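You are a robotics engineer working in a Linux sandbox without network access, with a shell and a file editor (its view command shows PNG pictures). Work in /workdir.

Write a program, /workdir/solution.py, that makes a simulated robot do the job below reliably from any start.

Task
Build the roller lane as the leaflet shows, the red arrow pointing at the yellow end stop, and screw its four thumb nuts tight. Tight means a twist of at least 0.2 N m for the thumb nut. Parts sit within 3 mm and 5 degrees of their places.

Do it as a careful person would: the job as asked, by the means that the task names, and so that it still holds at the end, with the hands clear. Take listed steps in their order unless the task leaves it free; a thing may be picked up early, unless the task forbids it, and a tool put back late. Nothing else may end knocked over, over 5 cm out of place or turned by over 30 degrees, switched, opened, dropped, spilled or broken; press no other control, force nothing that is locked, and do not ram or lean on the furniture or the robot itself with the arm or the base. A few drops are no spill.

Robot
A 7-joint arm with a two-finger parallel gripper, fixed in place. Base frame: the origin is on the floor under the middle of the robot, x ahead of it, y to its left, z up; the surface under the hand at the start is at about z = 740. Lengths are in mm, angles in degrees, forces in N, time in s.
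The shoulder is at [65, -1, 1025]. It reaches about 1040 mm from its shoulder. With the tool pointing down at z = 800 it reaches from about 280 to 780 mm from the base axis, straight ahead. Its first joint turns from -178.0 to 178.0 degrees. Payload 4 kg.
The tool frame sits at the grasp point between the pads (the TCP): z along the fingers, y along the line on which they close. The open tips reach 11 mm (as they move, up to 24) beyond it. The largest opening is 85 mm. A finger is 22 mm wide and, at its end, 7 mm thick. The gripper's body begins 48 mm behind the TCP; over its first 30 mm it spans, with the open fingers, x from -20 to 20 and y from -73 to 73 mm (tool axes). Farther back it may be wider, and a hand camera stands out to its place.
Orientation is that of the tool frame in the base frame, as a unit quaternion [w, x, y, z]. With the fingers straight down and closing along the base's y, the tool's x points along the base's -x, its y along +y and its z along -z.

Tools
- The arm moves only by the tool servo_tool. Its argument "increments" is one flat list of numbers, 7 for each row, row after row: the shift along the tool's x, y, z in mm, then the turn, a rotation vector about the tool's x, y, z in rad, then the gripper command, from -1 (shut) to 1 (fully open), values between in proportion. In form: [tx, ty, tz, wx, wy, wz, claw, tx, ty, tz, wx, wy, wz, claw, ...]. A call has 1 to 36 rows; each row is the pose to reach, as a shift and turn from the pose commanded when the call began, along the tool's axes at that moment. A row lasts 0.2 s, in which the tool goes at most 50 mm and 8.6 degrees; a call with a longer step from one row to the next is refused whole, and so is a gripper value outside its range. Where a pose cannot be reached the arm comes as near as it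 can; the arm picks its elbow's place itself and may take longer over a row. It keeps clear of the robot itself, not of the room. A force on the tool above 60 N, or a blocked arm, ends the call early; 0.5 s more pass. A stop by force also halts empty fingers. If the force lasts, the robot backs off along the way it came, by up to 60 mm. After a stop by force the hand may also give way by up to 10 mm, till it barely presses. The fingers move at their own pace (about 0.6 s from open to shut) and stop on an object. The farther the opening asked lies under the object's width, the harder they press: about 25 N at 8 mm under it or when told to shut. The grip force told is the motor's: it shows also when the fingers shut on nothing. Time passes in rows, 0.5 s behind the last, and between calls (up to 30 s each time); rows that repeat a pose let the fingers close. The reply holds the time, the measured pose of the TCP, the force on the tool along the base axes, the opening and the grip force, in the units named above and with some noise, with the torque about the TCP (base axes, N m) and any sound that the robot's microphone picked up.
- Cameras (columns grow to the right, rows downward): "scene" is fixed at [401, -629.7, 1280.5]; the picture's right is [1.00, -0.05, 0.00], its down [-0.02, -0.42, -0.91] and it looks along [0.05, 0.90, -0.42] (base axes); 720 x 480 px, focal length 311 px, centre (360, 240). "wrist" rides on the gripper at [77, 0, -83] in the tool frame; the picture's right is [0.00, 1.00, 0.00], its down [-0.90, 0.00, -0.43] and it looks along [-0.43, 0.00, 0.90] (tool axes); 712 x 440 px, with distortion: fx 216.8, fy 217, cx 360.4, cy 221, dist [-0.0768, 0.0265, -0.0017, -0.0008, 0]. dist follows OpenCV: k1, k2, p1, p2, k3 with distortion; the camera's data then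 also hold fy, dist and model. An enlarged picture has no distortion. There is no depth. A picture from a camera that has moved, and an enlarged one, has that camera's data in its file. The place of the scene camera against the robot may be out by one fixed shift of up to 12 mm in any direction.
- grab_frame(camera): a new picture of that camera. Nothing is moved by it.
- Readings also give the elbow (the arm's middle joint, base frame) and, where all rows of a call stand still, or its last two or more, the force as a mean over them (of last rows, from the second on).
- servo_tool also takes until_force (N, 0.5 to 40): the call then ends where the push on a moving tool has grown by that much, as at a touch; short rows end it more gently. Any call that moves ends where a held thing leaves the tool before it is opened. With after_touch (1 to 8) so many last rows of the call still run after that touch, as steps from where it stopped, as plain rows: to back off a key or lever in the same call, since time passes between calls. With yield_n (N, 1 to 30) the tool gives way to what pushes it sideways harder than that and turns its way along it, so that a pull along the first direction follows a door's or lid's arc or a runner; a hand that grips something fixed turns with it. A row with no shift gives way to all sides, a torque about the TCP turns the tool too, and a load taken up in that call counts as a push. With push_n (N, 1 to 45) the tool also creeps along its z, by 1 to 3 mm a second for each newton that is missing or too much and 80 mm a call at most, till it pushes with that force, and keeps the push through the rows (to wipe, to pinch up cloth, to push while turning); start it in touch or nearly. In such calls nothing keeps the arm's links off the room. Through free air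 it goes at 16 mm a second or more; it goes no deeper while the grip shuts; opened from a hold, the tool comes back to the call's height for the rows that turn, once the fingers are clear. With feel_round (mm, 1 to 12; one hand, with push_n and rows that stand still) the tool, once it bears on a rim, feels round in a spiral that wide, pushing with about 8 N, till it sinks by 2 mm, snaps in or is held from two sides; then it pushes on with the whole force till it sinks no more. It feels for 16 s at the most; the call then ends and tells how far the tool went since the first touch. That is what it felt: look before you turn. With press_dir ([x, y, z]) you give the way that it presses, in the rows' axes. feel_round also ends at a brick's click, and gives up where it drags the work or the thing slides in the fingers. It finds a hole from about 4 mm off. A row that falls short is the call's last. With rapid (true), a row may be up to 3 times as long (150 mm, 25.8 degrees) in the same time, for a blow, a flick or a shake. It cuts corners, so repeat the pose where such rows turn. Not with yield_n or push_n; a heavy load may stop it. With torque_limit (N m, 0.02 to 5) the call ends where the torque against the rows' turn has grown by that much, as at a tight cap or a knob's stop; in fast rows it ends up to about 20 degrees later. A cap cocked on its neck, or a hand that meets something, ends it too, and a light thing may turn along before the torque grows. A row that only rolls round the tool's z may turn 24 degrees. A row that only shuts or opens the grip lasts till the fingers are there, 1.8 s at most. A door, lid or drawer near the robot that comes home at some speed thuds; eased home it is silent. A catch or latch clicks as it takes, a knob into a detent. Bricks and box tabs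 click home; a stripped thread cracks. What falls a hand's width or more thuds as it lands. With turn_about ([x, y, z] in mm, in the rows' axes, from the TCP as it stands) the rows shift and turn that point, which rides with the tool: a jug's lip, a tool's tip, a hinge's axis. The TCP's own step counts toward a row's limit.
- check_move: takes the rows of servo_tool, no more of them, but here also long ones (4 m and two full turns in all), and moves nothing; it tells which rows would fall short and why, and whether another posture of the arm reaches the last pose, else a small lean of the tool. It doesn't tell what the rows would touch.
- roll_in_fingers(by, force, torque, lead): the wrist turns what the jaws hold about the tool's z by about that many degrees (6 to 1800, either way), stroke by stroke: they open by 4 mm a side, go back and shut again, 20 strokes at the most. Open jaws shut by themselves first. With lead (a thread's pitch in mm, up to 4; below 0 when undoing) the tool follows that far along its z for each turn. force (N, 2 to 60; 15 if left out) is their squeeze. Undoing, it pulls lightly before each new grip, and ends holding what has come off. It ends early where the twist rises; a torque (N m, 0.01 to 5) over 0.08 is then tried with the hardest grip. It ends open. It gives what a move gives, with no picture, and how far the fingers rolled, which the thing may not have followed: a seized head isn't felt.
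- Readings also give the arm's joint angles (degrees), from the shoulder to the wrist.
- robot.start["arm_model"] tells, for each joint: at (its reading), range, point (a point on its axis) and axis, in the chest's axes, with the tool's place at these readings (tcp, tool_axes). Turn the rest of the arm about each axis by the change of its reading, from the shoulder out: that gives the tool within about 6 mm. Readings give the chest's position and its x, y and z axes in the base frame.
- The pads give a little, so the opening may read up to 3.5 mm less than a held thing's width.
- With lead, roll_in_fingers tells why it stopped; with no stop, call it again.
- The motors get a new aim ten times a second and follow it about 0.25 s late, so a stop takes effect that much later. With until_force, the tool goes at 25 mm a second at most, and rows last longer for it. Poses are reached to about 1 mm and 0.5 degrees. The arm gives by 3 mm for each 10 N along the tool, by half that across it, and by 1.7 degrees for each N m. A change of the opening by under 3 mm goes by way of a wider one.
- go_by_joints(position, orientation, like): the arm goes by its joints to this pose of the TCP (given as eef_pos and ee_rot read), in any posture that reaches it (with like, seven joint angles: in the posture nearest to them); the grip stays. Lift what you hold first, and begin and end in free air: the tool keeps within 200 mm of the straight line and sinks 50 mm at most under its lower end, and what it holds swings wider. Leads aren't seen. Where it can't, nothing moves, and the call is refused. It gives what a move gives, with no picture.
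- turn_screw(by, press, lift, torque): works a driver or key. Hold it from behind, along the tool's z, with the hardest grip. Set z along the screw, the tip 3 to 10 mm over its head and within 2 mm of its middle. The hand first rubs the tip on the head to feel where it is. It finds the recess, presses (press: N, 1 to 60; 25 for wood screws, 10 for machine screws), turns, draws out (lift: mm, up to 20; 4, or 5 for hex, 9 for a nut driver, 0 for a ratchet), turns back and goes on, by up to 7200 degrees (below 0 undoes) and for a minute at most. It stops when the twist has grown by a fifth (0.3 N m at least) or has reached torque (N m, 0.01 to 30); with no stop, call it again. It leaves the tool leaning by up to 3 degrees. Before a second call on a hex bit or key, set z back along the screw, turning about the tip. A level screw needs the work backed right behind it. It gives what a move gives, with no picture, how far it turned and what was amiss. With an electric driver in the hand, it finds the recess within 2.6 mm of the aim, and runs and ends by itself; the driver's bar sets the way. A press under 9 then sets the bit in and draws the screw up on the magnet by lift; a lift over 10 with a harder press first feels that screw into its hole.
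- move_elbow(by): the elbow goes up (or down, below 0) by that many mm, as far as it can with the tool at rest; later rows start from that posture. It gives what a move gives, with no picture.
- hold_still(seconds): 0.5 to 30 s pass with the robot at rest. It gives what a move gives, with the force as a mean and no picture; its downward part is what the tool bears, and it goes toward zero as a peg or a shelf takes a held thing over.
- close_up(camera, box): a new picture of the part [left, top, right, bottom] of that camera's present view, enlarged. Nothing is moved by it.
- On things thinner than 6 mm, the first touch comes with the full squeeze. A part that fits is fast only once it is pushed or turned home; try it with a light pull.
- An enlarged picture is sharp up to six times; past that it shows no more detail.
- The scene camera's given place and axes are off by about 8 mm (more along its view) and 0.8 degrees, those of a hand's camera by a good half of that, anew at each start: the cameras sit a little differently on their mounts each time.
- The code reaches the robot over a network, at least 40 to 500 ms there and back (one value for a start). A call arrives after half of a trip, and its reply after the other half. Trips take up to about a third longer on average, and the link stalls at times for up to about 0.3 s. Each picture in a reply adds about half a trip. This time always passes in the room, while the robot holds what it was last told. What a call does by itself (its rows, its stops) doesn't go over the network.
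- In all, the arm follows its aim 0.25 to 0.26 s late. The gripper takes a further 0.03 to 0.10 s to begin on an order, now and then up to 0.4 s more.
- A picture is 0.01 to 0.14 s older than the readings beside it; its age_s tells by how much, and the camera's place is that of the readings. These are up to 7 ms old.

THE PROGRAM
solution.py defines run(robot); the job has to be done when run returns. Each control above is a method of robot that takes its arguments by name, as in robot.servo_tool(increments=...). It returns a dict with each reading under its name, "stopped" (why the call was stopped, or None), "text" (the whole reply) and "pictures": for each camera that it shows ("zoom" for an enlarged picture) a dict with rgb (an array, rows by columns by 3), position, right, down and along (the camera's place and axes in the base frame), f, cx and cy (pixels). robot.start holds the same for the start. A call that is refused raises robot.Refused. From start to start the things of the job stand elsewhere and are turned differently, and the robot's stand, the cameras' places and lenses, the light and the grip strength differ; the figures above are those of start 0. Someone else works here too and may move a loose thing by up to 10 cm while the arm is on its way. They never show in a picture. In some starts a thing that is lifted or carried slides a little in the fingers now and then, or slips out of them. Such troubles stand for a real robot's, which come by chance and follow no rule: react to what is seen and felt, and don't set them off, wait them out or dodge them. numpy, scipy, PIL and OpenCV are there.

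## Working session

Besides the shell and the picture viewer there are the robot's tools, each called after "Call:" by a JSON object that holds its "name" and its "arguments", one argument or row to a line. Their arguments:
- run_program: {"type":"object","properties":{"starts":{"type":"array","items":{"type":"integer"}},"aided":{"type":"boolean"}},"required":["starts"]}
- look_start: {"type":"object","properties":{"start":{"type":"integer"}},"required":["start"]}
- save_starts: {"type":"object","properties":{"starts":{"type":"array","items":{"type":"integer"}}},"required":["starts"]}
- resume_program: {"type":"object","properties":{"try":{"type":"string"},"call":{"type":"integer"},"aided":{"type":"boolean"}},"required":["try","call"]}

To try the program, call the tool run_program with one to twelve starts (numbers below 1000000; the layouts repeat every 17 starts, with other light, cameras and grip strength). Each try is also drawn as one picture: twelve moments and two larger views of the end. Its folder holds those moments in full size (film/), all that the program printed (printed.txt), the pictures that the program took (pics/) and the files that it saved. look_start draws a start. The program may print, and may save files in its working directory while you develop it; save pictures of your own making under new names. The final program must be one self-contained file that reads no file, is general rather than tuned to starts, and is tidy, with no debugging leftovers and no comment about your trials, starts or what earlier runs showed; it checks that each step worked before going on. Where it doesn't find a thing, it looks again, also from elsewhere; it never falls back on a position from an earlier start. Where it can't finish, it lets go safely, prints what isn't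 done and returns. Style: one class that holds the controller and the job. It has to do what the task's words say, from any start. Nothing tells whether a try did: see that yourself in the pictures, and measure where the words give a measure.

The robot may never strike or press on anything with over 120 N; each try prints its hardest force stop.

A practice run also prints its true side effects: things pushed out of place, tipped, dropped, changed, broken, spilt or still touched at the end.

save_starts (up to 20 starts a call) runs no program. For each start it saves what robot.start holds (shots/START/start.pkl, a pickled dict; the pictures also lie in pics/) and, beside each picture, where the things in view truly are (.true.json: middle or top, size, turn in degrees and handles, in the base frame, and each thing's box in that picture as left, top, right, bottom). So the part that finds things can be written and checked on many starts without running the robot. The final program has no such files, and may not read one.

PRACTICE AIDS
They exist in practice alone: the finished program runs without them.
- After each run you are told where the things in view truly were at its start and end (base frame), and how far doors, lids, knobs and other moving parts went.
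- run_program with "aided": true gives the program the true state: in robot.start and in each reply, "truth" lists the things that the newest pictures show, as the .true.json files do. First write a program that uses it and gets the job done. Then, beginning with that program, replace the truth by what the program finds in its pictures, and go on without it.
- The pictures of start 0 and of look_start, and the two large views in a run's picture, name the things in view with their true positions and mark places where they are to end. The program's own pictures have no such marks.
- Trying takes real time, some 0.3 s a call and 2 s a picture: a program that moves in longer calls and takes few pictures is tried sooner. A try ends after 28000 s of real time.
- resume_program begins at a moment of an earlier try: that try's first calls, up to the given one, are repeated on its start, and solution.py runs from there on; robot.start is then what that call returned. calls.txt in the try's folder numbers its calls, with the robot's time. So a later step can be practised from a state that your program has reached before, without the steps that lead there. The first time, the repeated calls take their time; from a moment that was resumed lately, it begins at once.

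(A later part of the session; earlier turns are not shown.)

```bash
cd /workdir && ls && grep -v "^truth" runs/015_start116/log.txt | cut -c1-220 | tail -40
```

```text
a1.py
a2.py
a3.py
a4.py
a5.py
a6.py
a7.py
a8.py
a9.py
b1.py
b2.py
b3.py
b4.py
b4_0.pkl
b4_1.pkl
b4_x.pkl
b4p.py
b5.py
b6.py
b7.py
cache
cal0.py
cal4.npy
cal4b.pkl
cal8.pkl
col.py
dbg.py
exp1.py
exp2.py
exp3.py
exp4.py
job.py
job_v1.py
job_v2.py
lane.py
lg.sh
m1.py
meas.py
meas2.py
mk.sh
mock.py
mont.py
pics
pk.py
prof
runs
shots
solution.py
start0
t1.py
t2.py
t3.py
t4.py
t5.py
t6.py
tab.py
tab.txt
vis.py
vis_v2.py
vt.py
xlib.py
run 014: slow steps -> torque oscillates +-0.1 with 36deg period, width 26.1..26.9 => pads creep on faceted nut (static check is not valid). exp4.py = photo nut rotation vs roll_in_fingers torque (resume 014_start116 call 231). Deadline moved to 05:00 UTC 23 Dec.
1 0.3 11.0 2 the twist at the wrist rose to the torque asked for []
2 0.3 0.0 0 the jaws are shut, and hold nothing []
3 0.3 0.0 0 the grip shut on nothing []
4 0.4 29.0 2 the twist at the wrist rose to the torque asked for []
5 0.4 1.0 2 the twist at the wrist rose to the torque asked for []
6 0.5 22.0 2 the twist at the wrist rose to the torque asked for []
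7 0.5 120.0 2 None []
8 0.6 120.0 2 None []
9 0.6 0.0 0 the grip shut on nothing []
10 0.8 120.0 2 None []
11 1.0 0.0 0 the jaws are shut, and hold nothing []
12 1.5 120.0 2 None []
```

```bash
cd /workdir && wc -l vis.py job.py dbg.py mk.sh && cat mk.sh && cat job.py
```

```text
  604 vis.py
  696 job.py
  124 dbg.py
    4 mk.sh
 1428 total
#!/bin/sh
cd /workdir; cat vis.py job.py > lane.py
if [ "$1" = clean ]; then cp lane.py solution.py; else cat lane.py dbg.py > solution.py; fi
python -m pyflakes lane.py 2>/dev/null; python -c "import ast;ast.parse(open('solution.py').read())"


# ------------------------------------------------------------------ the job

class Trouble(Exception):
    """A step did not work out."""


class RollerLane:
    """Finds the frame and its parts with the hand camera and builds the lane."""

    def __init__(self, robot):
        self.robot, self.troubles = robot, (Trouble, robot.Refused)
        self.read(robot.start)
        self.aim, self.opening = self.tool, 85.0
        picture = robot.start['pictures']['wrist']
        self.camera = Record(mount=inv(self.tool) @ self.camera_pose(picture), f=picture['f'],
                             centre=np.array([picture['cx'], picture['cy']]),
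                             size=np.array(picture['rgb'].shape[1::-1]), fix=np.eye(4), shift=np.zeros(3))
        self.mat, self.table = None, 740.0
        self.bench = self.frame = self.leaflet = self.held = None
        self.loose = {name: [] for name in PARTS}
        self.placed, self.ruled_out, self.last_seen = [], [], None

    # -------------------------------------------------------------- moving

    def read(self, reply):
        self.reply, self.width, self.joints = reply, reply['width'], np.array(reply['joint angles'])
        self.tool = pose(*reply['eef_pos'])
        self.tool[:3, :3] = Rotation.from_quat(np.roll(reply['ee_rot'], -1)).as_matrix()

    def send(self, poses, trim=True, **guards):
        """Runs the tool through the poses and tells whether it came to the last.

        With trim, most of what the tool falls short of is made up for in the next move.
        """
        poses = list(poses) + [poses[-1]]
        for first in range(0, len(poses), 36):
            rows = np.array([np.r_[unpose(inv(self.aim) @ T), self.opening / 42.5 - 1]
                             for T in poses[first:first + 36]])
            rows[:, 3:6] = np.radians(rows[:, 3:6])
            self.read(self.robot.servo_tool(increments=rows.ravel().tolist(), **guards))
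            goal = poses[first + len(rows) - 1]
            miss = unpose(inv(goal) @ self.tool)
            arrived = not self.reply['stopped'] and norm(miss[:3]) < 10 and norm(miss[3:]) < 4
            self.aim = goal @ pose(*miss * trim * (0.7 if norm(miss[:3]) < 2 else 1)) if arrived else self.tool
            self.check_hold()
            if not arrived:
                return False
        return True

    def line(self, goal, step=30.0, **options):
        """Moves the tool straight to the pose, by so many mm a row."""
        shift, turn = np.split(unpose(inv(self.aim) @ goal), 2)
        count = int(max(norm(shift) / step, norm(turn) / 7)) + 1
        return self.send([self.aim @ pose(*np.r_[shift, turn] * k / count) for k in range(1, count + 1)], **options)

    def settle(self, goal, within=0.7):
        """Goes to the pose and corrects till the tool is there."""
        for _ in range(4):
            if not self.line(goal, 15):
                return False
            miss = unpose(inv(goal) @ self.tool)
            if norm(miss[:2]) < within and abs(miss[2]) < 1.5 and norm(miss[3:]) < 0.45:
                break
        return True

    def grip(self, opening):
        self.opening = float(np.clip(opening, 0, 85))
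        rows = [0, 0, 0, 0, 0, 0, self.opening / 42.5 - 1] * 2
        self.read(self.robot.servo_tool(increments=rows))

    def load(self):
        """Force and moment on the tool at rest."""
        self.read(self.robot.hold_still(seconds=0.5))
        return np.r_[self.reply.get('mean force', self.reply['ft_force']), self.reply['moment']]

    def things(self):
        """All that is known to be on the bench, with its pose."""
        return [(PARTS[name], at) for name, poses in self.loose.items() for at in poses] + self.fixtures()

    def fixtures(self):
        lane = [] if self.frame is None else [(assembly(self.placed), self.frame)]
        return lane + self.leaflets()

    def leaflets(self):
        return [] if self.leaflet is None else [(LEAFLET, self.leaflet @ LEAN)]

    def body(self):
        """Points on the hand and on what it holds, in the tool frame."""
        points = skin(hand(self.opening), 12)
        if self.held:
            points = np.vstack([points, carry(self.held.at, skin(self.held.thing, 12))])
        return points

    def safe_height(self, T):
        """The tool's height, turned like this, at which all it carries passes over the lane."""
        return self.table + 122 - (self.body() @ T[2, :3]).min()

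    def travel(self, goal):
        """Up, across by way of a radius that keeps clear of the leaflet, and down to the pose."""
        start, end = to_polar(self.aim), to_polar(goal)
        up, over = start.copy(), end.copy()
        up[2], over[2] = max(start[2], self.safe_height(self.aim)), max(end[2], self.safe_height(goal))
        body, routes = self.body(), []
        for radius in (None, 620, 520, 420, 340):
            corners = [start, up, over, end]
            if radius:
                corners[2:2] = [np.r_[c[0], min(c[1], radius), c[2:]] for c in (up, over)]
            path = [T for a, b in zip(corners, corners[1:]) for T in self.leg(a, b)] or [goal]
            room = gap_to(self.leaflets(), carry(np.array(path[::2]), body)).min()
            routes.append((len(path) / 10 + max(map(strain, path)) / 10 + max(45 - room, 0), path))
            if room >= 45 and routes[-1][0] < 10:
                break
        if not self.send(min(routes, key=lambda route: route[0])[1]):
            self.line(pose(z=15) @ self.aim)
            raise Trouble('the hand was stopped on its way')

    @staticmethod
    def leg(a, b):
        change = abs(b - a)
        length = norm([np.radians(change[0]) * max(a[1], b[1]), change[1], change[2]])
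        turn = norm([b[0] - a[0] + b[3] - a[3], change[4] + change[5]]) + 0.05 * change[3]
        count = int(np.ceil(max(length / 40, turn / 7.5) - 0.02))
        return [from_polar(*a + (b - a) * k / count) for k in range(1, count + 1)]

    def rise(self):
        self.line(pose(z=max(self.safe_height(self.aim) - self.aim[2, 3], 0)) @ self.aim)

    def straighten_arm(self):
        """Brings the elbow back up when it has wandered aside."""
        joints = joints_for(self.aim)
        if joints is not None and (abs(self.joints - joints)[[0, 2, 4, 6]] > 30).any():
            self.rise()
            self.swing(self.aim)

    def swing(self, goal):
        orientation = np.roll(Rotation.from_matrix(goal[:3, :3]).as_quat(), 1)
        try:
            self.read(self.robot.go_by_joints(position=goal[:3, 3].tolist(), orientation=orientation.tolist(),
                                              like=joints_for(goal).tolist()))
        except self.robot.Refused:
            return
        self.aim = self.tool

    # -------------------------------------------------------------- looking

    @staticmethod
    def camera_pose(picture):
        T = pose(*picture['position'])
        T[:3, :3] = Rotation.from_matrix(np.c_[picture['right'], picture['down'], picture['along']]).as_matrix()
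        return T

    def look(self, points=None, box=(0, 0, 1, 1)):
        """A picture of that share of the hand camera's view, or just wide enough for the points."""
        size = self.camera.size
        middle, zoom = size * np.add(box[:2], box[2:]) / 2, box[2] - box[0]
        if points is not None:
            eye = Record(pose=self.tool @ self.camera.mount @ self.camera.fix, f=self.camera.f,
                         centre=self.camera.centre)
            pixels = np.clip(project(eye, points), 0, size)
            middle = (pixels.min(0) + pixels.max(0)) / 2
            zoom = np.clip(1.1 * (np.ptp(pixels, axis=0) / size).max(), 0.2, 1)
        corner = np.clip(middle - zoom * size / 2, 0, size * (1 - zoom))
        box = np.round(np.r_[corner, corner + zoom * size]).astype(int).tolist()
        picture = self.robot.close_up(camera='wrist', box=box)['pictures']['zoom']
        view = Record(rgb=picture['rgb'], maps={}, told=self.camera_pose(picture), f=float(picture['f']),
                      tool=self.tool, centre=np.float32([picture['cx'], picture['cy']]), mat=self.mat,
                      size=np.array(picture['rgb'].shape[1::-1]), hiding=[(hand(self.width), self.tool)])
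        if self.held:
            view.hiding.append((self.held.thing, self.tool @ self.held.at))
        self.correct([view])
        return view

    def look_at(self, thing, at, margin):
        return self.look(carry(at, corners_of(thing, margin)))

    def correct(self, views):
        for view in views:
            view.pose = pose(*-self.camera.shift) @ view.told @ self.camera.fix

    def pictures_from(self, stand):
        """A wide picture and two enlarged ones from that pose."""
        self.opening = 85.0
        self.travel(stand)
        return [self.look(box=box) for box in ((0, 0, 1, 1), (0.25, 0, 0.75, 0.5), (0.25, 0.36, 0.75, 0.86))]

    def ease(self, T):
        """A cost for looking from this pose, which grows near the arm's limits and the leaflet."""
        return strain(T) + max(40 - gap_to(self.leaflets(), carry(T, self.body())).min(), 0)

    def stand_over(self, spot, turns=(0, -45, 45, -90, 90)):
        """A pose with the camera right above the spot."""
        stands = []
        for turn, height in product(turns, (170, 240, 310)):
            T = attitude(heading(spot - SHOULDER[:2]) + 180 + turn, 15)
            T[:3, 3] = np.r_[spot - (T @ self.camera.mount)[:2, 3], self.table + height]
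            stands.append(T)
        return min(stands, key=lambda T: self.ease(T) + abs(T[2, 3] - self.table - 240) / 20)

    def cells(self, pitch=20, margin=30):
        """Spots all over the bench."""
        spots = grid(span(1200, pitch), span(1200, pitch), [self.table])
        return spots[off_bench(self.bench, spots) < margin]

    def survey(self, first):
        """Pictures of the whole bench: from round the robot as far as it reaches, then along its near edge."""
        views, left = [], list(range(first - 175, 150, 35))
        ahead = [first]
        while ahead:
            azimuth = min(ahead, key=lambda a: abs(a - to_polar(self.aim)[0]))
            left.remove(azimuth)
            views += self.pictures_from(from_polar(azimuth, 400, 1035, 0, 31, 0))
            self.mat = mat_colour(views)
            for view in views:
                view.mat, view.maps = self.mat, {}
            self.bench = find_bench(views[::3], self.table)
            ahead = [a for a in left if off_bench(self.bench, from_polar(a, 620, 0, 0, 0, 0)[:3, 3]) < 100]
        *outward, away = max(self.bench, key=lambda side: off_bench(side[None], SHOULDER))
        edge = pose(*SHOULDER, about_z=heading(outward)) @ pose(-away - outward @ SHOULDER[:2])
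        for side in (1, -1) if (inv(edge) @ self.aim)[1, 3] > 0 else (-1, 1):
            views += self.pictures_from(self.stand_over((edge @ pose(-40, 160 * side))[:2, 3], [-90 * side]))
        return views

    def look_around(self, spot, turns=(0, -45, 45, -90, 90), doubt=0.0):
        """Looks down on the spot and brings the list of loose parts up to date."""
        stand = self.stand_over(spot, turns)
        if self.ease(stand) > 30:
            return
        self.straighten_arm()
        views = self.pictures_from(stand)
        for view in views:
            view.hiding += self.fixtures()
        for name, thing in PARTS.items():
            self.loose[name] = [at for at in self.loose[name] if not in_sight(views[0], thing, at)
                                or colour_share(views[0], thing.colour, at, thing.inside) > 0.2]
        self.find_parts(views, doubt)

    def search(self, name):
        """Makes sure that such a part is known, looking all over the bench up to three times from other sides."""
        for pitch, turns, doubt in ((240, (0, -45, 45, -90, 90), 0), (200, (-90, -130), 0.08), (200, (90, 130), 0.15)):
            spots = self.cells(pitch, 60)[:, :2]
            for spot in sorted(spots, key=lambda spot: norm(spot - self.last_seen)):
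                if self.loose[name]:
                    return
                self.look_around(spot, turns, doubt)
            self.ruled_out = []
        if not self.loose[name]:
            raise Trouble(f'no loose {name} was found')

    def find_leaflet(self, views, frame):
        behind = frame @ pose(about_z=180 * (frame[:2, 1] @ frame[:2, 3] < 0))
        best = behind @ pose(y=240)
        for x, y, turn, step in ((200, 150, 45, 10), (12, 12, 4, 3)):
            poses = best @ pose(*grid(span(x, 1.5 * step), span(y, step), [0], [0], [0], span(turn, step / 3)).T)
            score = sum(colour_score(view, LEAFLET, poses @ LEAN) for view in views[::3])
            best = poses[score.argmax()]
        self.leaflet = best

    def find_parts(self, views, doubt=0.0):
        """Adds the missing parts to the list of loose ones, the grey ones last as they are the least sure."""
        for name in sorted(PARTS, key=lambda n: (PARTS[n].colour in ('steel', 'dark', 'white'), -PARTS[n].radius)):
            thing, loose = PARTS[name], self.loose[name]
            wanted = len(dict(STEPS)[name]) - sum(name == other for other, _ in self.placed)
            if len(loose) >= wanted:
                continue
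            for seen in sightings(views, thing, self.cells(), self.things(), wanted - len(loose)):
                sure = seen.score + doubt > (0.72 if thing.colour == 'steel' else 0.88)
                wrong = any(other == name and norm(spot - seen.at[:2, 3]) < 12 + thing.radius / 4
                            for other, spot in self.ruled_out)
                if len(loose) < wanted and sure and not wrong and not overlaps(thing, seen.at, self.things()):
                    loose.append(seen.at)

    def frame_views(self, frame, stands):
        """Pictures of the frame from above it, with the hand turned and tilted."""
        azimuth, radius = to_polar(frame)[:2]
        views = []
        for yaw, pitch, height in stands:
            options = [from_polar(azimuth, radius - back, self.table + height, yaw, pitch, 0)
                       for back in (0, 30, 60, 90)]
            self.travel(min(options, key=lambda T: self.ease(T) + norm(T[:2, 3] - frame[:2, 3]) / 20))
            self.load()
            views.append(self.look_at(FRAME, frame @ pose(z=-20), -40))
        return views

    def calibrate(self, arrow):
        """Measures the frame and how the camera sits on the hand, first by the arrow, then by all edges."""
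        views = self.frame_views(arrow, [(90, -20, 160), (90, 25, 195), (0, 0, 180), (0, 22, 160),
                                         (-90, 25, 195), (-90, -20, 160)])
        told = np.concatenate([view.told[:3, 3] - view.tool[:3, 3] for view in views])
< truncated lines 300-395 >
...l) + strain(pose(z=110) @ tool) + abs(angles[1]) / 2 + abs(angles[2])
            if turn is not None:
                cost += 10 * (abs(to_polar(tool)[3] - turn) > 10)
            back = -tool[:3, 2] if angles[2] else np.array([0, 0, 1])
            options.append(Record(cost=cost, tool=tool, angles=angles, opening=opening, back=back))
        best = None
        for option in sorted(options, key=lambda o: o.cost):
            if best and option.cost >= best.cost:
                break
            points = carry(option.tool, fingers)
            room = min(gap_to(others, points, 10.0).min(), points[:, 2].min() - self.table + 7)
            option.cost += max(8 - room, 0) ** 2 / 2
            option.cost += 12 * hidden(pose(z=45) @ option.tool @ self.camera.mount, thing, at, self.fixtures())
            best = option if not best or option.cost < best.cost else best
        return best

    def find_exactly(self, name, at, earlier=()):
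        """The exact pose of the loose part that should lie about there, and the picture of it."""
        thing = PARTS[name]
        view = self.look_at(thing, at, 10 if earlier else 25)
        view.hiding += self.fixtures()
        found = locate([*earlier, view], thing, at, self.table, *((8, 4, 2) if earlier else (40, 9, 7)))
        contrast = fit_edges([view], thing, found.at, [1, 1, 0, 0, 0, 0])[1]
        judged = not earlier or hidden(view.pose, thing, at, self.fixtures()) < 0.3
        if judged and (contrast < 0.48 or found.colour < 0.2 or overlaps(thing, found.at, self.fixtures())):
            self.ruled_out.append((name, at[:2, 3]))
            raise Trouble(f'the {name} is not where it was seen')
        return found.at, view

    def pick(self, name):
        """Takes one part of this kind from the bench, looking at it twice on the way."""
        thing = PARTS[name]
        self.straighten_arm()
        plans = [self.plan_grasp(thing, at) for at in self.loose[name]]
        choice = int(np.argmin([plan.cost + norm(plan.tool[:2, 3]) / 50 for plan in plans]))
        at, plan = self.loose[name].pop(choice), plans[choice]
        self.last_seen, self.opening = at[:2, 3], 70.0
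        for _ in range(3):
            self.travel(pose(z=150 if thing.form == 'strip' else 110) @ plan.tool)
            at, far = self.find_exactly(name, at)
            looked, plan = plan, self.plan_grasp(thing, at, to_polar(self.aim)[3])
            if norm(unpose(inv(looked.tool) @ plan.tool)[3:]) < 12:
                break
        self.opening = plan.opening
        self.line(pose(*plan.back * 45) @ plan.tool)
        at, _ = self.find_exactly(name, at, [far])
        self.take(name, at, plan, at)

    def take(self, name, at, plan, origin):
        """Closes the fingers on the part at that pose and lifts it."""
        thing = PARTS[name]
        tool = at @ self.grasp(thing, *plan.angles)
        self.settle(pose(*plan.back * 28) @ tool, 1.0)
        if self.line(tool, 5, until_force=6) or self.tool[2, 3] < tool[2, 3] + 2:
            self.grip(0)
        if self.opening or abs(self.width - thing.width) > 2.5:
            self.grip(plan.opening)
            self.line(pose(*plan.back * 45) @ tool)
            raise Trouble(f'the fingers did not get the {name}')
        off = (inv(tool) @ self.tool)[:3, 3]
        self.held = Record(name=name, thing=thing, origin=origin, pitch=plan.angles[1],
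                           at=pose(-off[0], 0, -off[2]) @ inv(self.grasp(thing, *plan.angles[:2], 0)))
        self.line(pose(*plan.back * 45) @ self.aim, 12)

    def check_hold(self):
        if self.held and abs(self.width - self.held.thing.width) > 3.5:
            name, self.last_seen = self.held.name, (self.tool @ self.held.at)[:2, 3]
            self.held, self.ruled_out = None, []
            raise Trouble(f'the {name} slipped out of the fingers')

    def measure_hold(self):
        """Looks how the upright part lies between the fingers and allows for it if it has slid."""
        held, long = self.held, bool(self.held.thing.radius)
        at, pads = self.tool @ held.at, self.tool @ pose(z=reach(self.width) - 6, about_y=-held.pitch)
        view = self.look_at(held.thing, at, 12)
        view.hiding = view.hiding[:1]
        offsets = grid(span(7, 1), [0], span(7, 1), [0], span(4 * long, 1), [0])
        fits = []
        for guess in [at] + search_edges([view], held.thing, at, offsets, pads, 0.7):
            found, contrast, _ = fit_edges([view], held.thing, guess, [1, 0.3, 2, 0, long, 0.1 * long], pads)
            slide = unpose(inv(pads) @ found @ inv(at) @ pads) * (1, 0, 1, 0, 1, 0)
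            fits.append((contrast - norm(slide * (0.025, 0, 0.012, 0, 0.02, 0)), slide))
        score, slide = max(fits, key=lambda fit: fit[0])
        if score > 0.4:
            slide *= abs(slide) > (2, 0, 2.5, 0, 2.5, 0)
            held.at = inv(self.tool) @ pads @ pose(*slide) @ inv(pads) @ at

    def let_go(self):
        self.grip(self.held.thing.width + 8)
        self.held = None

    def put_back(self):
        """Sets the held part down where it came from."""
        held = self.held
        down = held.origin @ inv(held.at)
        self.travel(pose(z=30) @ down)
        self.line(pose(z=-3) @ down, 3, until_force=4)
        self.let_go()
        self.rise()
        self.loose[held.name].append(held.origin)

    # -------------------------------------------------------------- fitting

    def plan_place(self, place):
        """The place, turned the way that suits the hand best."""
        thing, fingers = self.held.thing, skin(hand(self.held.thing.width + 8), 5)

        def cost(turned):
            tool = self.frame @ turned @ inv(self.held.at)
            room = gap_to(self.things(), carry(tool, fingers), 10.0).min()
            return strain(tool) + strain(pose(z=80) @ tool) + max(8 - room, 0) ** 2 / 2

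        return min((place @ pose(about_z=turn) for turn in range(0, 360, 30 if thing.form == 'sleeve' else 180)),
                   key=cost)

    def over(self, place, height):
        """The tool's pose that has the held part so far above its place."""
        return self.frame @ place @ pose(z=height) @ inv(self.held.at)

    def jiggle(self, place, height, size):
        """Circles the held part about the place, so that it slides off an edge that it rests on."""
        k = np.arange(1, 31) / 30
        swell = size * np.minimum(2 * np.sin(np.pi * k), 1)
        turn = swell * np.sin(4 * np.pi * k) * 0.35 * bool(self.held.thing.radius)
        circles = pose(swell * np.cos(6 * np.pi * k), swell * np.sin(6 * np.pi * k), about_z=turn)
        self.send([self.over(place @ T, height) for T in circles], trim=False)

    def lower(self, place, end, seat):
        """Lowers the part to that height or onto its seat, jiggling it under a light push where it catches.

        A part that could only catch far above its seat may end a little high, having slid in the fingers.
        """
        strip, goal = self.held.thing.form == 'strip', end - 2.5 * seat
        allowed = 3 if seat else 1.5
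        for size in (1.3, 1.9, 2.6, 3.4, None):
            self.line(self.over(place, goal), 3, trim=False, until_force=6 if strip else 12)
            load = self.load() - self.held.load
            now = unpose(inv(self.frame @ place) @ self.tool @ self.held.at)
            caught = strip and not seat and (abs(load[3:] @ self.tool[:3, 1]) > 0.15 or load[2] > 3)
            if now[2] < end + allowed and not caught:
                return
            if size:
                self.jiggle(place, max(goal, now[2] - 2.5), size)
            if seat and place[2, 3] < THREAD_END - 20:
                allowed = 6.5
        raise Trouble(f'the {self.held.name} does not go in')

    def insert(self, place):
        """Brings the held part into its place and lets go of it."""
        thing = self.held.thing
        place = self.plan_place(place)
        tip, thread, ledge = np.array([STUD_TIP, THREAD_START, THREAD_END]) - place[2, 3]
        clear = {'plate': 35, 'roller': 22}.get(thing.form, tip)
        self.travel(self.over(place, clear + 30))
        if not self.frame_in_place(self.look()):
            self.measure_frame()
            self.travel(self.over(place, clear + 30))
        self.line(self.over(place, clear + 12))
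        self.measure_hold()
        self.settle(self.over(place, clear + 4))
        self.held.load = self.load()
        for height in (tip - 6, ledge - 4) if thing.form == 'strip' else ():
            self.lower(place, height, seat=False)
        self.lower(place, thread if self.held.name == 'thumb nut' else 0, seat=True)
        self.let_go()

    def inspect(self, name, place):
        """Backs away from the part just let go and tells where it is, looking from other sides when in doubt."""
        thing, at = PARTS[name], self.frame @ place
        self.line(pose(z=25) @ self.aim, 10)
        self.opening = 70.0
        self.line(pose(z=40) @ self.aim, 15)
        self.line(pose(z=50) @ self.aim)
        long, yaw, views = bool(thing.radius), to_polar(self.aim)[3], []
        offsets = grid(span(6 * long, 1.5), [0], np.arange(0, 16, 1.5), [0], span(5 * long, 1.25), [0])
        for turn in (0, 50, 100):
            if turn:
                self.roll(yaw - np.copysign(turn, yaw))
            views.append(self.look_at(thing, at, 15))
            views[-1].hiding += self.fixtures()
            guesses = [at] + (search_edges(views, thing, at, offsets, most=2) if turn else [])
            fits = [fit_edges(views, thing, guess, [2, 2, 2, 0, long, long]) for guess in guesses]
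            found, contrast, _ = max(fits, key=lambda fit: fit[1])
            if contrast > 0.55 and self.sits(name, place, found):
                break
        if contrast < 0.45:
            raise Trouble(f'the {name} is not seen in its place')
        return found

    def sits(self, name, place, at):
        """Whether a part at that pose is home. Only the plates have room to be off along themselves."""
        off = unpose(inv(self.frame @ place) @ at)
        return off[2] < 5 and abs(off[4]) < 3.5 and (PARTS[name].form != 'plate' or abs(off[0]) < 2.2)

    def set_in(self, place):
        """Puts the held part into its place, and takes it out again to do better where it isn't home."""
        name, origin = self.held.name, self.held.origin
        for retakes in (2, 1, 0):
            self.insert(place)
            at = self.inspect(name, place)
            if self.sits(name, place, at):
                return
            if retakes:
                plan = self.plan_grasp(PARTS[name], at, to_polar(self.aim)[3])
                self.opening = plan.opening
                self.travel(pose(*plan.back * 45) @ plan.tool)
                self.take(name, at, plan, origin)
        print(f'the {name} may not be quite home')

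    def roll(self, yaw, step=22.0, sink=0.0, **guards):
        """Turns the tool about itself to that yaw and tells how far it went clockwise."""
        before = to_polar(self.aim)[3]
        shares = np.linspace(0, 1, int(abs(yaw - before) / step) + 2)[1:]
        self.send(self.aim @ pose(z=sink * shares, about_z=(before - yaw) * shares), **guards)
        return before - to_polar(self.tool)[3]

    def screw_on(self, place):
        """Sets the held nut on its stud, runs it down with long turns of the wrist and tells whether it got tight."""
        nut = PARTS['thumb nut']
        centre = to_polar(self.frame @ place @ pose(z=4.5 + reach(nut.width)))[:3]
        needed, turned = 0.7 * 360 * (THREAD_START - place[2, 3]) / THREAD_PITCH, 0.0

        def wind(way, torque):
            self.roll(110 * way)
            self.settle(from_polar(*centre, 110 * way, 0, 0))
            self.grip(nut.width - 5)
            if self.width < nut.width - 4:
                self.grip(nut.width + 10)
                raise Trouble('the thumb nut is not on its stud')
            angle = self.roll(-110 * way, 8, way * THREAD_PITCH * 220 / 360, torque_limit=torque)
            self.grip(nut.width + 10)
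            return angle

        self.insert(place)
        self.grip(nut.width + 12)
        self.line(from_polar(*centre, to_polar(self.aim)[3], 0, 0), 10)
        for _ in range(20):
            stroke_angle = wind(1, 0.12)
            turned += stroke_angle
            if stroke_angle < 200:
                if turned > needed:
                    break
                turned += wind(-1, 0.4)
        self.roll(60)
        self.settle(from_polar(*centre, 60, 0, 0))
        for _ in range(4):
            self.read(self.robot.roll_in_fingers(by=360, force=15, torque=NUT_TORQUE, lead=THREAD_PITCH))
            self.aim, self.opening = self.tool, nut.width + 10
            tight = 'torque asked' in (self.reply['stopped'] or '')
            if tight:
                break
        self.line(pose(z=45) @ self.aim, 10)
        return tight and turned > needed

    def recover(self):
        """Frees the hand after a step that failed and looks at the spot of the trouble."""
        for _ in range(3):
            try:
                self.rise()
                if self.held:
                    self.put_back()
                self.look_around(self.last_seen)
                return
            except self.troubles as trouble:
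                print(trouble)

    def fit(self, name, place):
        """Puts one part in its place, with more tries where a step fails, and tells whether it is there."""
        for _ in range(12):
            self.search(name)
            try:
                self.pick(name)
                if name == 'thumb nut':
                    return self.screw_on(place)
                self.set_in(place)
                return True
            except self.troubles as trouble:
                print(trouble)
                self.recover()
        return False

    def build(self):
        try:
            self.get_bearings()
            for name, places in STEPS:
                if name in ('keeper strip', 'spacer', 'thumb nut'):
                    self.measure_frame()
                for place in places:
                    if not self.fit(name, place):
                        raise Trouble(f'the {name} could not be fitted')
                    self.placed.append((name, place))
            print('The lane is built and its four nuts are tight.')
        except self.troubles as trouble:
            left = [name for name, places in STEPS for _ in places][len(self.placed):]
            print(f'Stopped: {trouble}. Not done: {", ".join(left)}.')
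        self.withdraw()

    def withdraw(self):
        """Takes the empty hand up and away from the work."""
        try:
            if self.held:
                self.put_back()
            self.grip(max(self.opening, self.width + 8))
            self.rise()
            self.travel(from_polar(to_polar(self.aim)[0], 400, 1000, 0, 0, 0))
        except self.troubles as trouble:
            print(trouble)


def run(robot):
    RollerLane(robot).build()
```

```bash
cd /workdir && sed -n 296,400p job.py
```

```text
            for _, at in candidates(view, ARROW, carry(arrow, grid(span(20, 20), span(20, 20), [0])), most=1):
                at = fit_edges([view], ARROW, at, [3, 3, 5, 0, 0, 3])[0]
                seen.append((view, project(view, carry(at, corners))))
        if len(seen) < len(views) - 1:
            return False

        def misses(x):
            self.camera.fix = pose(*x[:6])
            self.correct(views)
            points = carry(arrow @ pose(*x[6:9], about_z=x[9]), corners)
            pixels = [(project(view, points) - found).ravel() for view, found in seen]
            return np.concatenate(pixels + [x[:3] / 10, x[3:6] / 2])

        x = np.zeros(10)
        for _ in range(4):
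            slope = np.array([misses(x + d) - misses(x - d) for d in 0.1 * np.eye(10)]).T / 0.2
            x -= np.linalg.lstsq(slope, misses(x), rcond=None)[0]
        if misses(x).std() > 1:
            self.camera.fix = np.eye(4)
            return False
        frame = arrow @ pose(*x[6:9], about_z=x[9])
        for _ in range(3):
            frame, contrast, fix = fit_edges(views, FRAME, frame, [2, 2, 2, 0, 0, 1], mount_slack=[3, 3, 3, 1, 1, 1])
            self.camera.fix = self.camera.fix @ fix
            self.correct(views)
        if contrast > 0.55:
            self.frame, self.table = frame, frame[2, 3]
        return contrast > 0.55

    def get_bearings(self):
        """Finds the frame, the leaflet and the parts."""
        azimuth, _, height = to_polar(self.aim)[:3]
        self.line(pose(z=max(1060 - height, 0)) @ self.aim)
        self.swing(from_polar(np.clip(azimuth, -55, 85), 400, 1060, 0, 31, 0))
        for first in (15, 32, -5, 45):
            views = self.survey(first)
            for arrow in sightings(views, ARROW, self.cells(), [], 1)[:1]:
                self.find_leaflet(views, arrow.at)
                if self.calibrate(arrow.at):
                    self.correct(views)
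                    self.find_leaflet(views, self.frame)
                    for view in views:
                        view.hiding += self.fixtures()
                    self.find_parts(views)
                    self.last_seen = self.frame[:2, 3]
                    return
            self.leaflet = None
        raise Trouble('the frame was not found')

    def frame_in_place(self, view):
        """Whether the picture shows the frame where it was."""
        at, contrast, _ = fit_edges([view], assembly(self.placed), self.frame, [1, 1, 0, 0, 0, 0.3])
        moved = unpose(inv(self.frame) @ at)
        return contrast > 0.48 and norm(moved[:2]) + 2.5 * abs(moved[5]) < 2.5

    def measure_frame(self):
        """Measures the frame anew, searching for it if it has been moved."""
        lane = assembly(self.placed)
        for _ in range(3):
            views = self.frame_views(self.frame, [(60, 20, 215), (0, 15, 200), (-60, 20, 215)])
            frame, contrast, _ = fit_edges(views, lane, self.frame, [2, 2, 0, 0, 0, 1])
            if contrast > 0.55:
                self.frame = frame
                return
            for half, step, turn in ((120, 6, 25), (7, 1.5, 3)):
                offsets = grid(span(half, step), span(half, step), [0], [0], [0], span(turn, step / 2.5))
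                self.frame = search_edges(views[1:2], lane, self.frame, offsets, blur=0.6 * step, most=1)[0]
        raise Trouble('the frame is no longer to be seen')

    # -------------------------------------------------------------- picking

    @staticmethod
    def grasp(thing, turn, pitch, roll):
        """The tool's pose in the part's frame. A strip is taken off its middle so that one hole stays in view."""
        depth = 8 - 11 * abs(np.sin(np.radians(pitch)))
        return (pose(z=thing.tips + 8, about_z=turn) @ pose(-46 * (thing.form == 'strip'), about_x=roll)
                @ pose(z=-depth, about_y=pitch) @ DOWN @ pose(z=-reach(thing.width)))

    def plan_grasp(self, thing, at, turn=None):
        """The easiest way to take the part that keeps the hand clear of all else."""
        round_part = thing.form == 'sleeve'
        turns = range(0, 360, 15 if round_part else 180)
        rolls = (0, -8, 8, -16, 16, -24, 24) if thing.form in ('plate', 'roller') else (0,)
        opening = thing.width + (26 if thing.form == 'plate' else 12)
        fingers = skin(hand(opening), 5)
        others = [(other, where) for other, where in self.things()
                  if other is not thing or not covers(thing, at, where[None, :3, 3])[0]]
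        options = []
        for angles in product(turns, (0, -10, 10, -20, 20, -30, 30), rolls):
            tool = at @ self.grasp(thing, *angles)
            cost = strain(tool) + strain(pose(z=110) @ tool) + abs(angles[1]) / 2 + abs(angles[2])
            if turn is not None:
                cost += 10 * (abs(to_polar(tool)[3] - turn) > 10)
            back = -tool[:3, 2] if angles[2] else np.array([0, 0, 1])
            options.append(Record(cost=cost, tool=tool, angles=angles, opening=opening, back=back))
        best = None
        for option in sorted(options, key=lambda o: o.cost):
            if best and option.cost >= best.cost:
                break
            points = carry(option.tool, fingers)
            room = min(gap_to(others, points, 10.0).min(), points[:, 2].min() - self.table + 7)
            option.cost += max(8 - room, 0) ** 2 / 2
            option.cost += 12 * hidden(pose(z=45) @ option.tool @ self.camera.mount, thing, at, self.fixtures())
            best = option if not best or option.cost < best.cost else best
        return best
```

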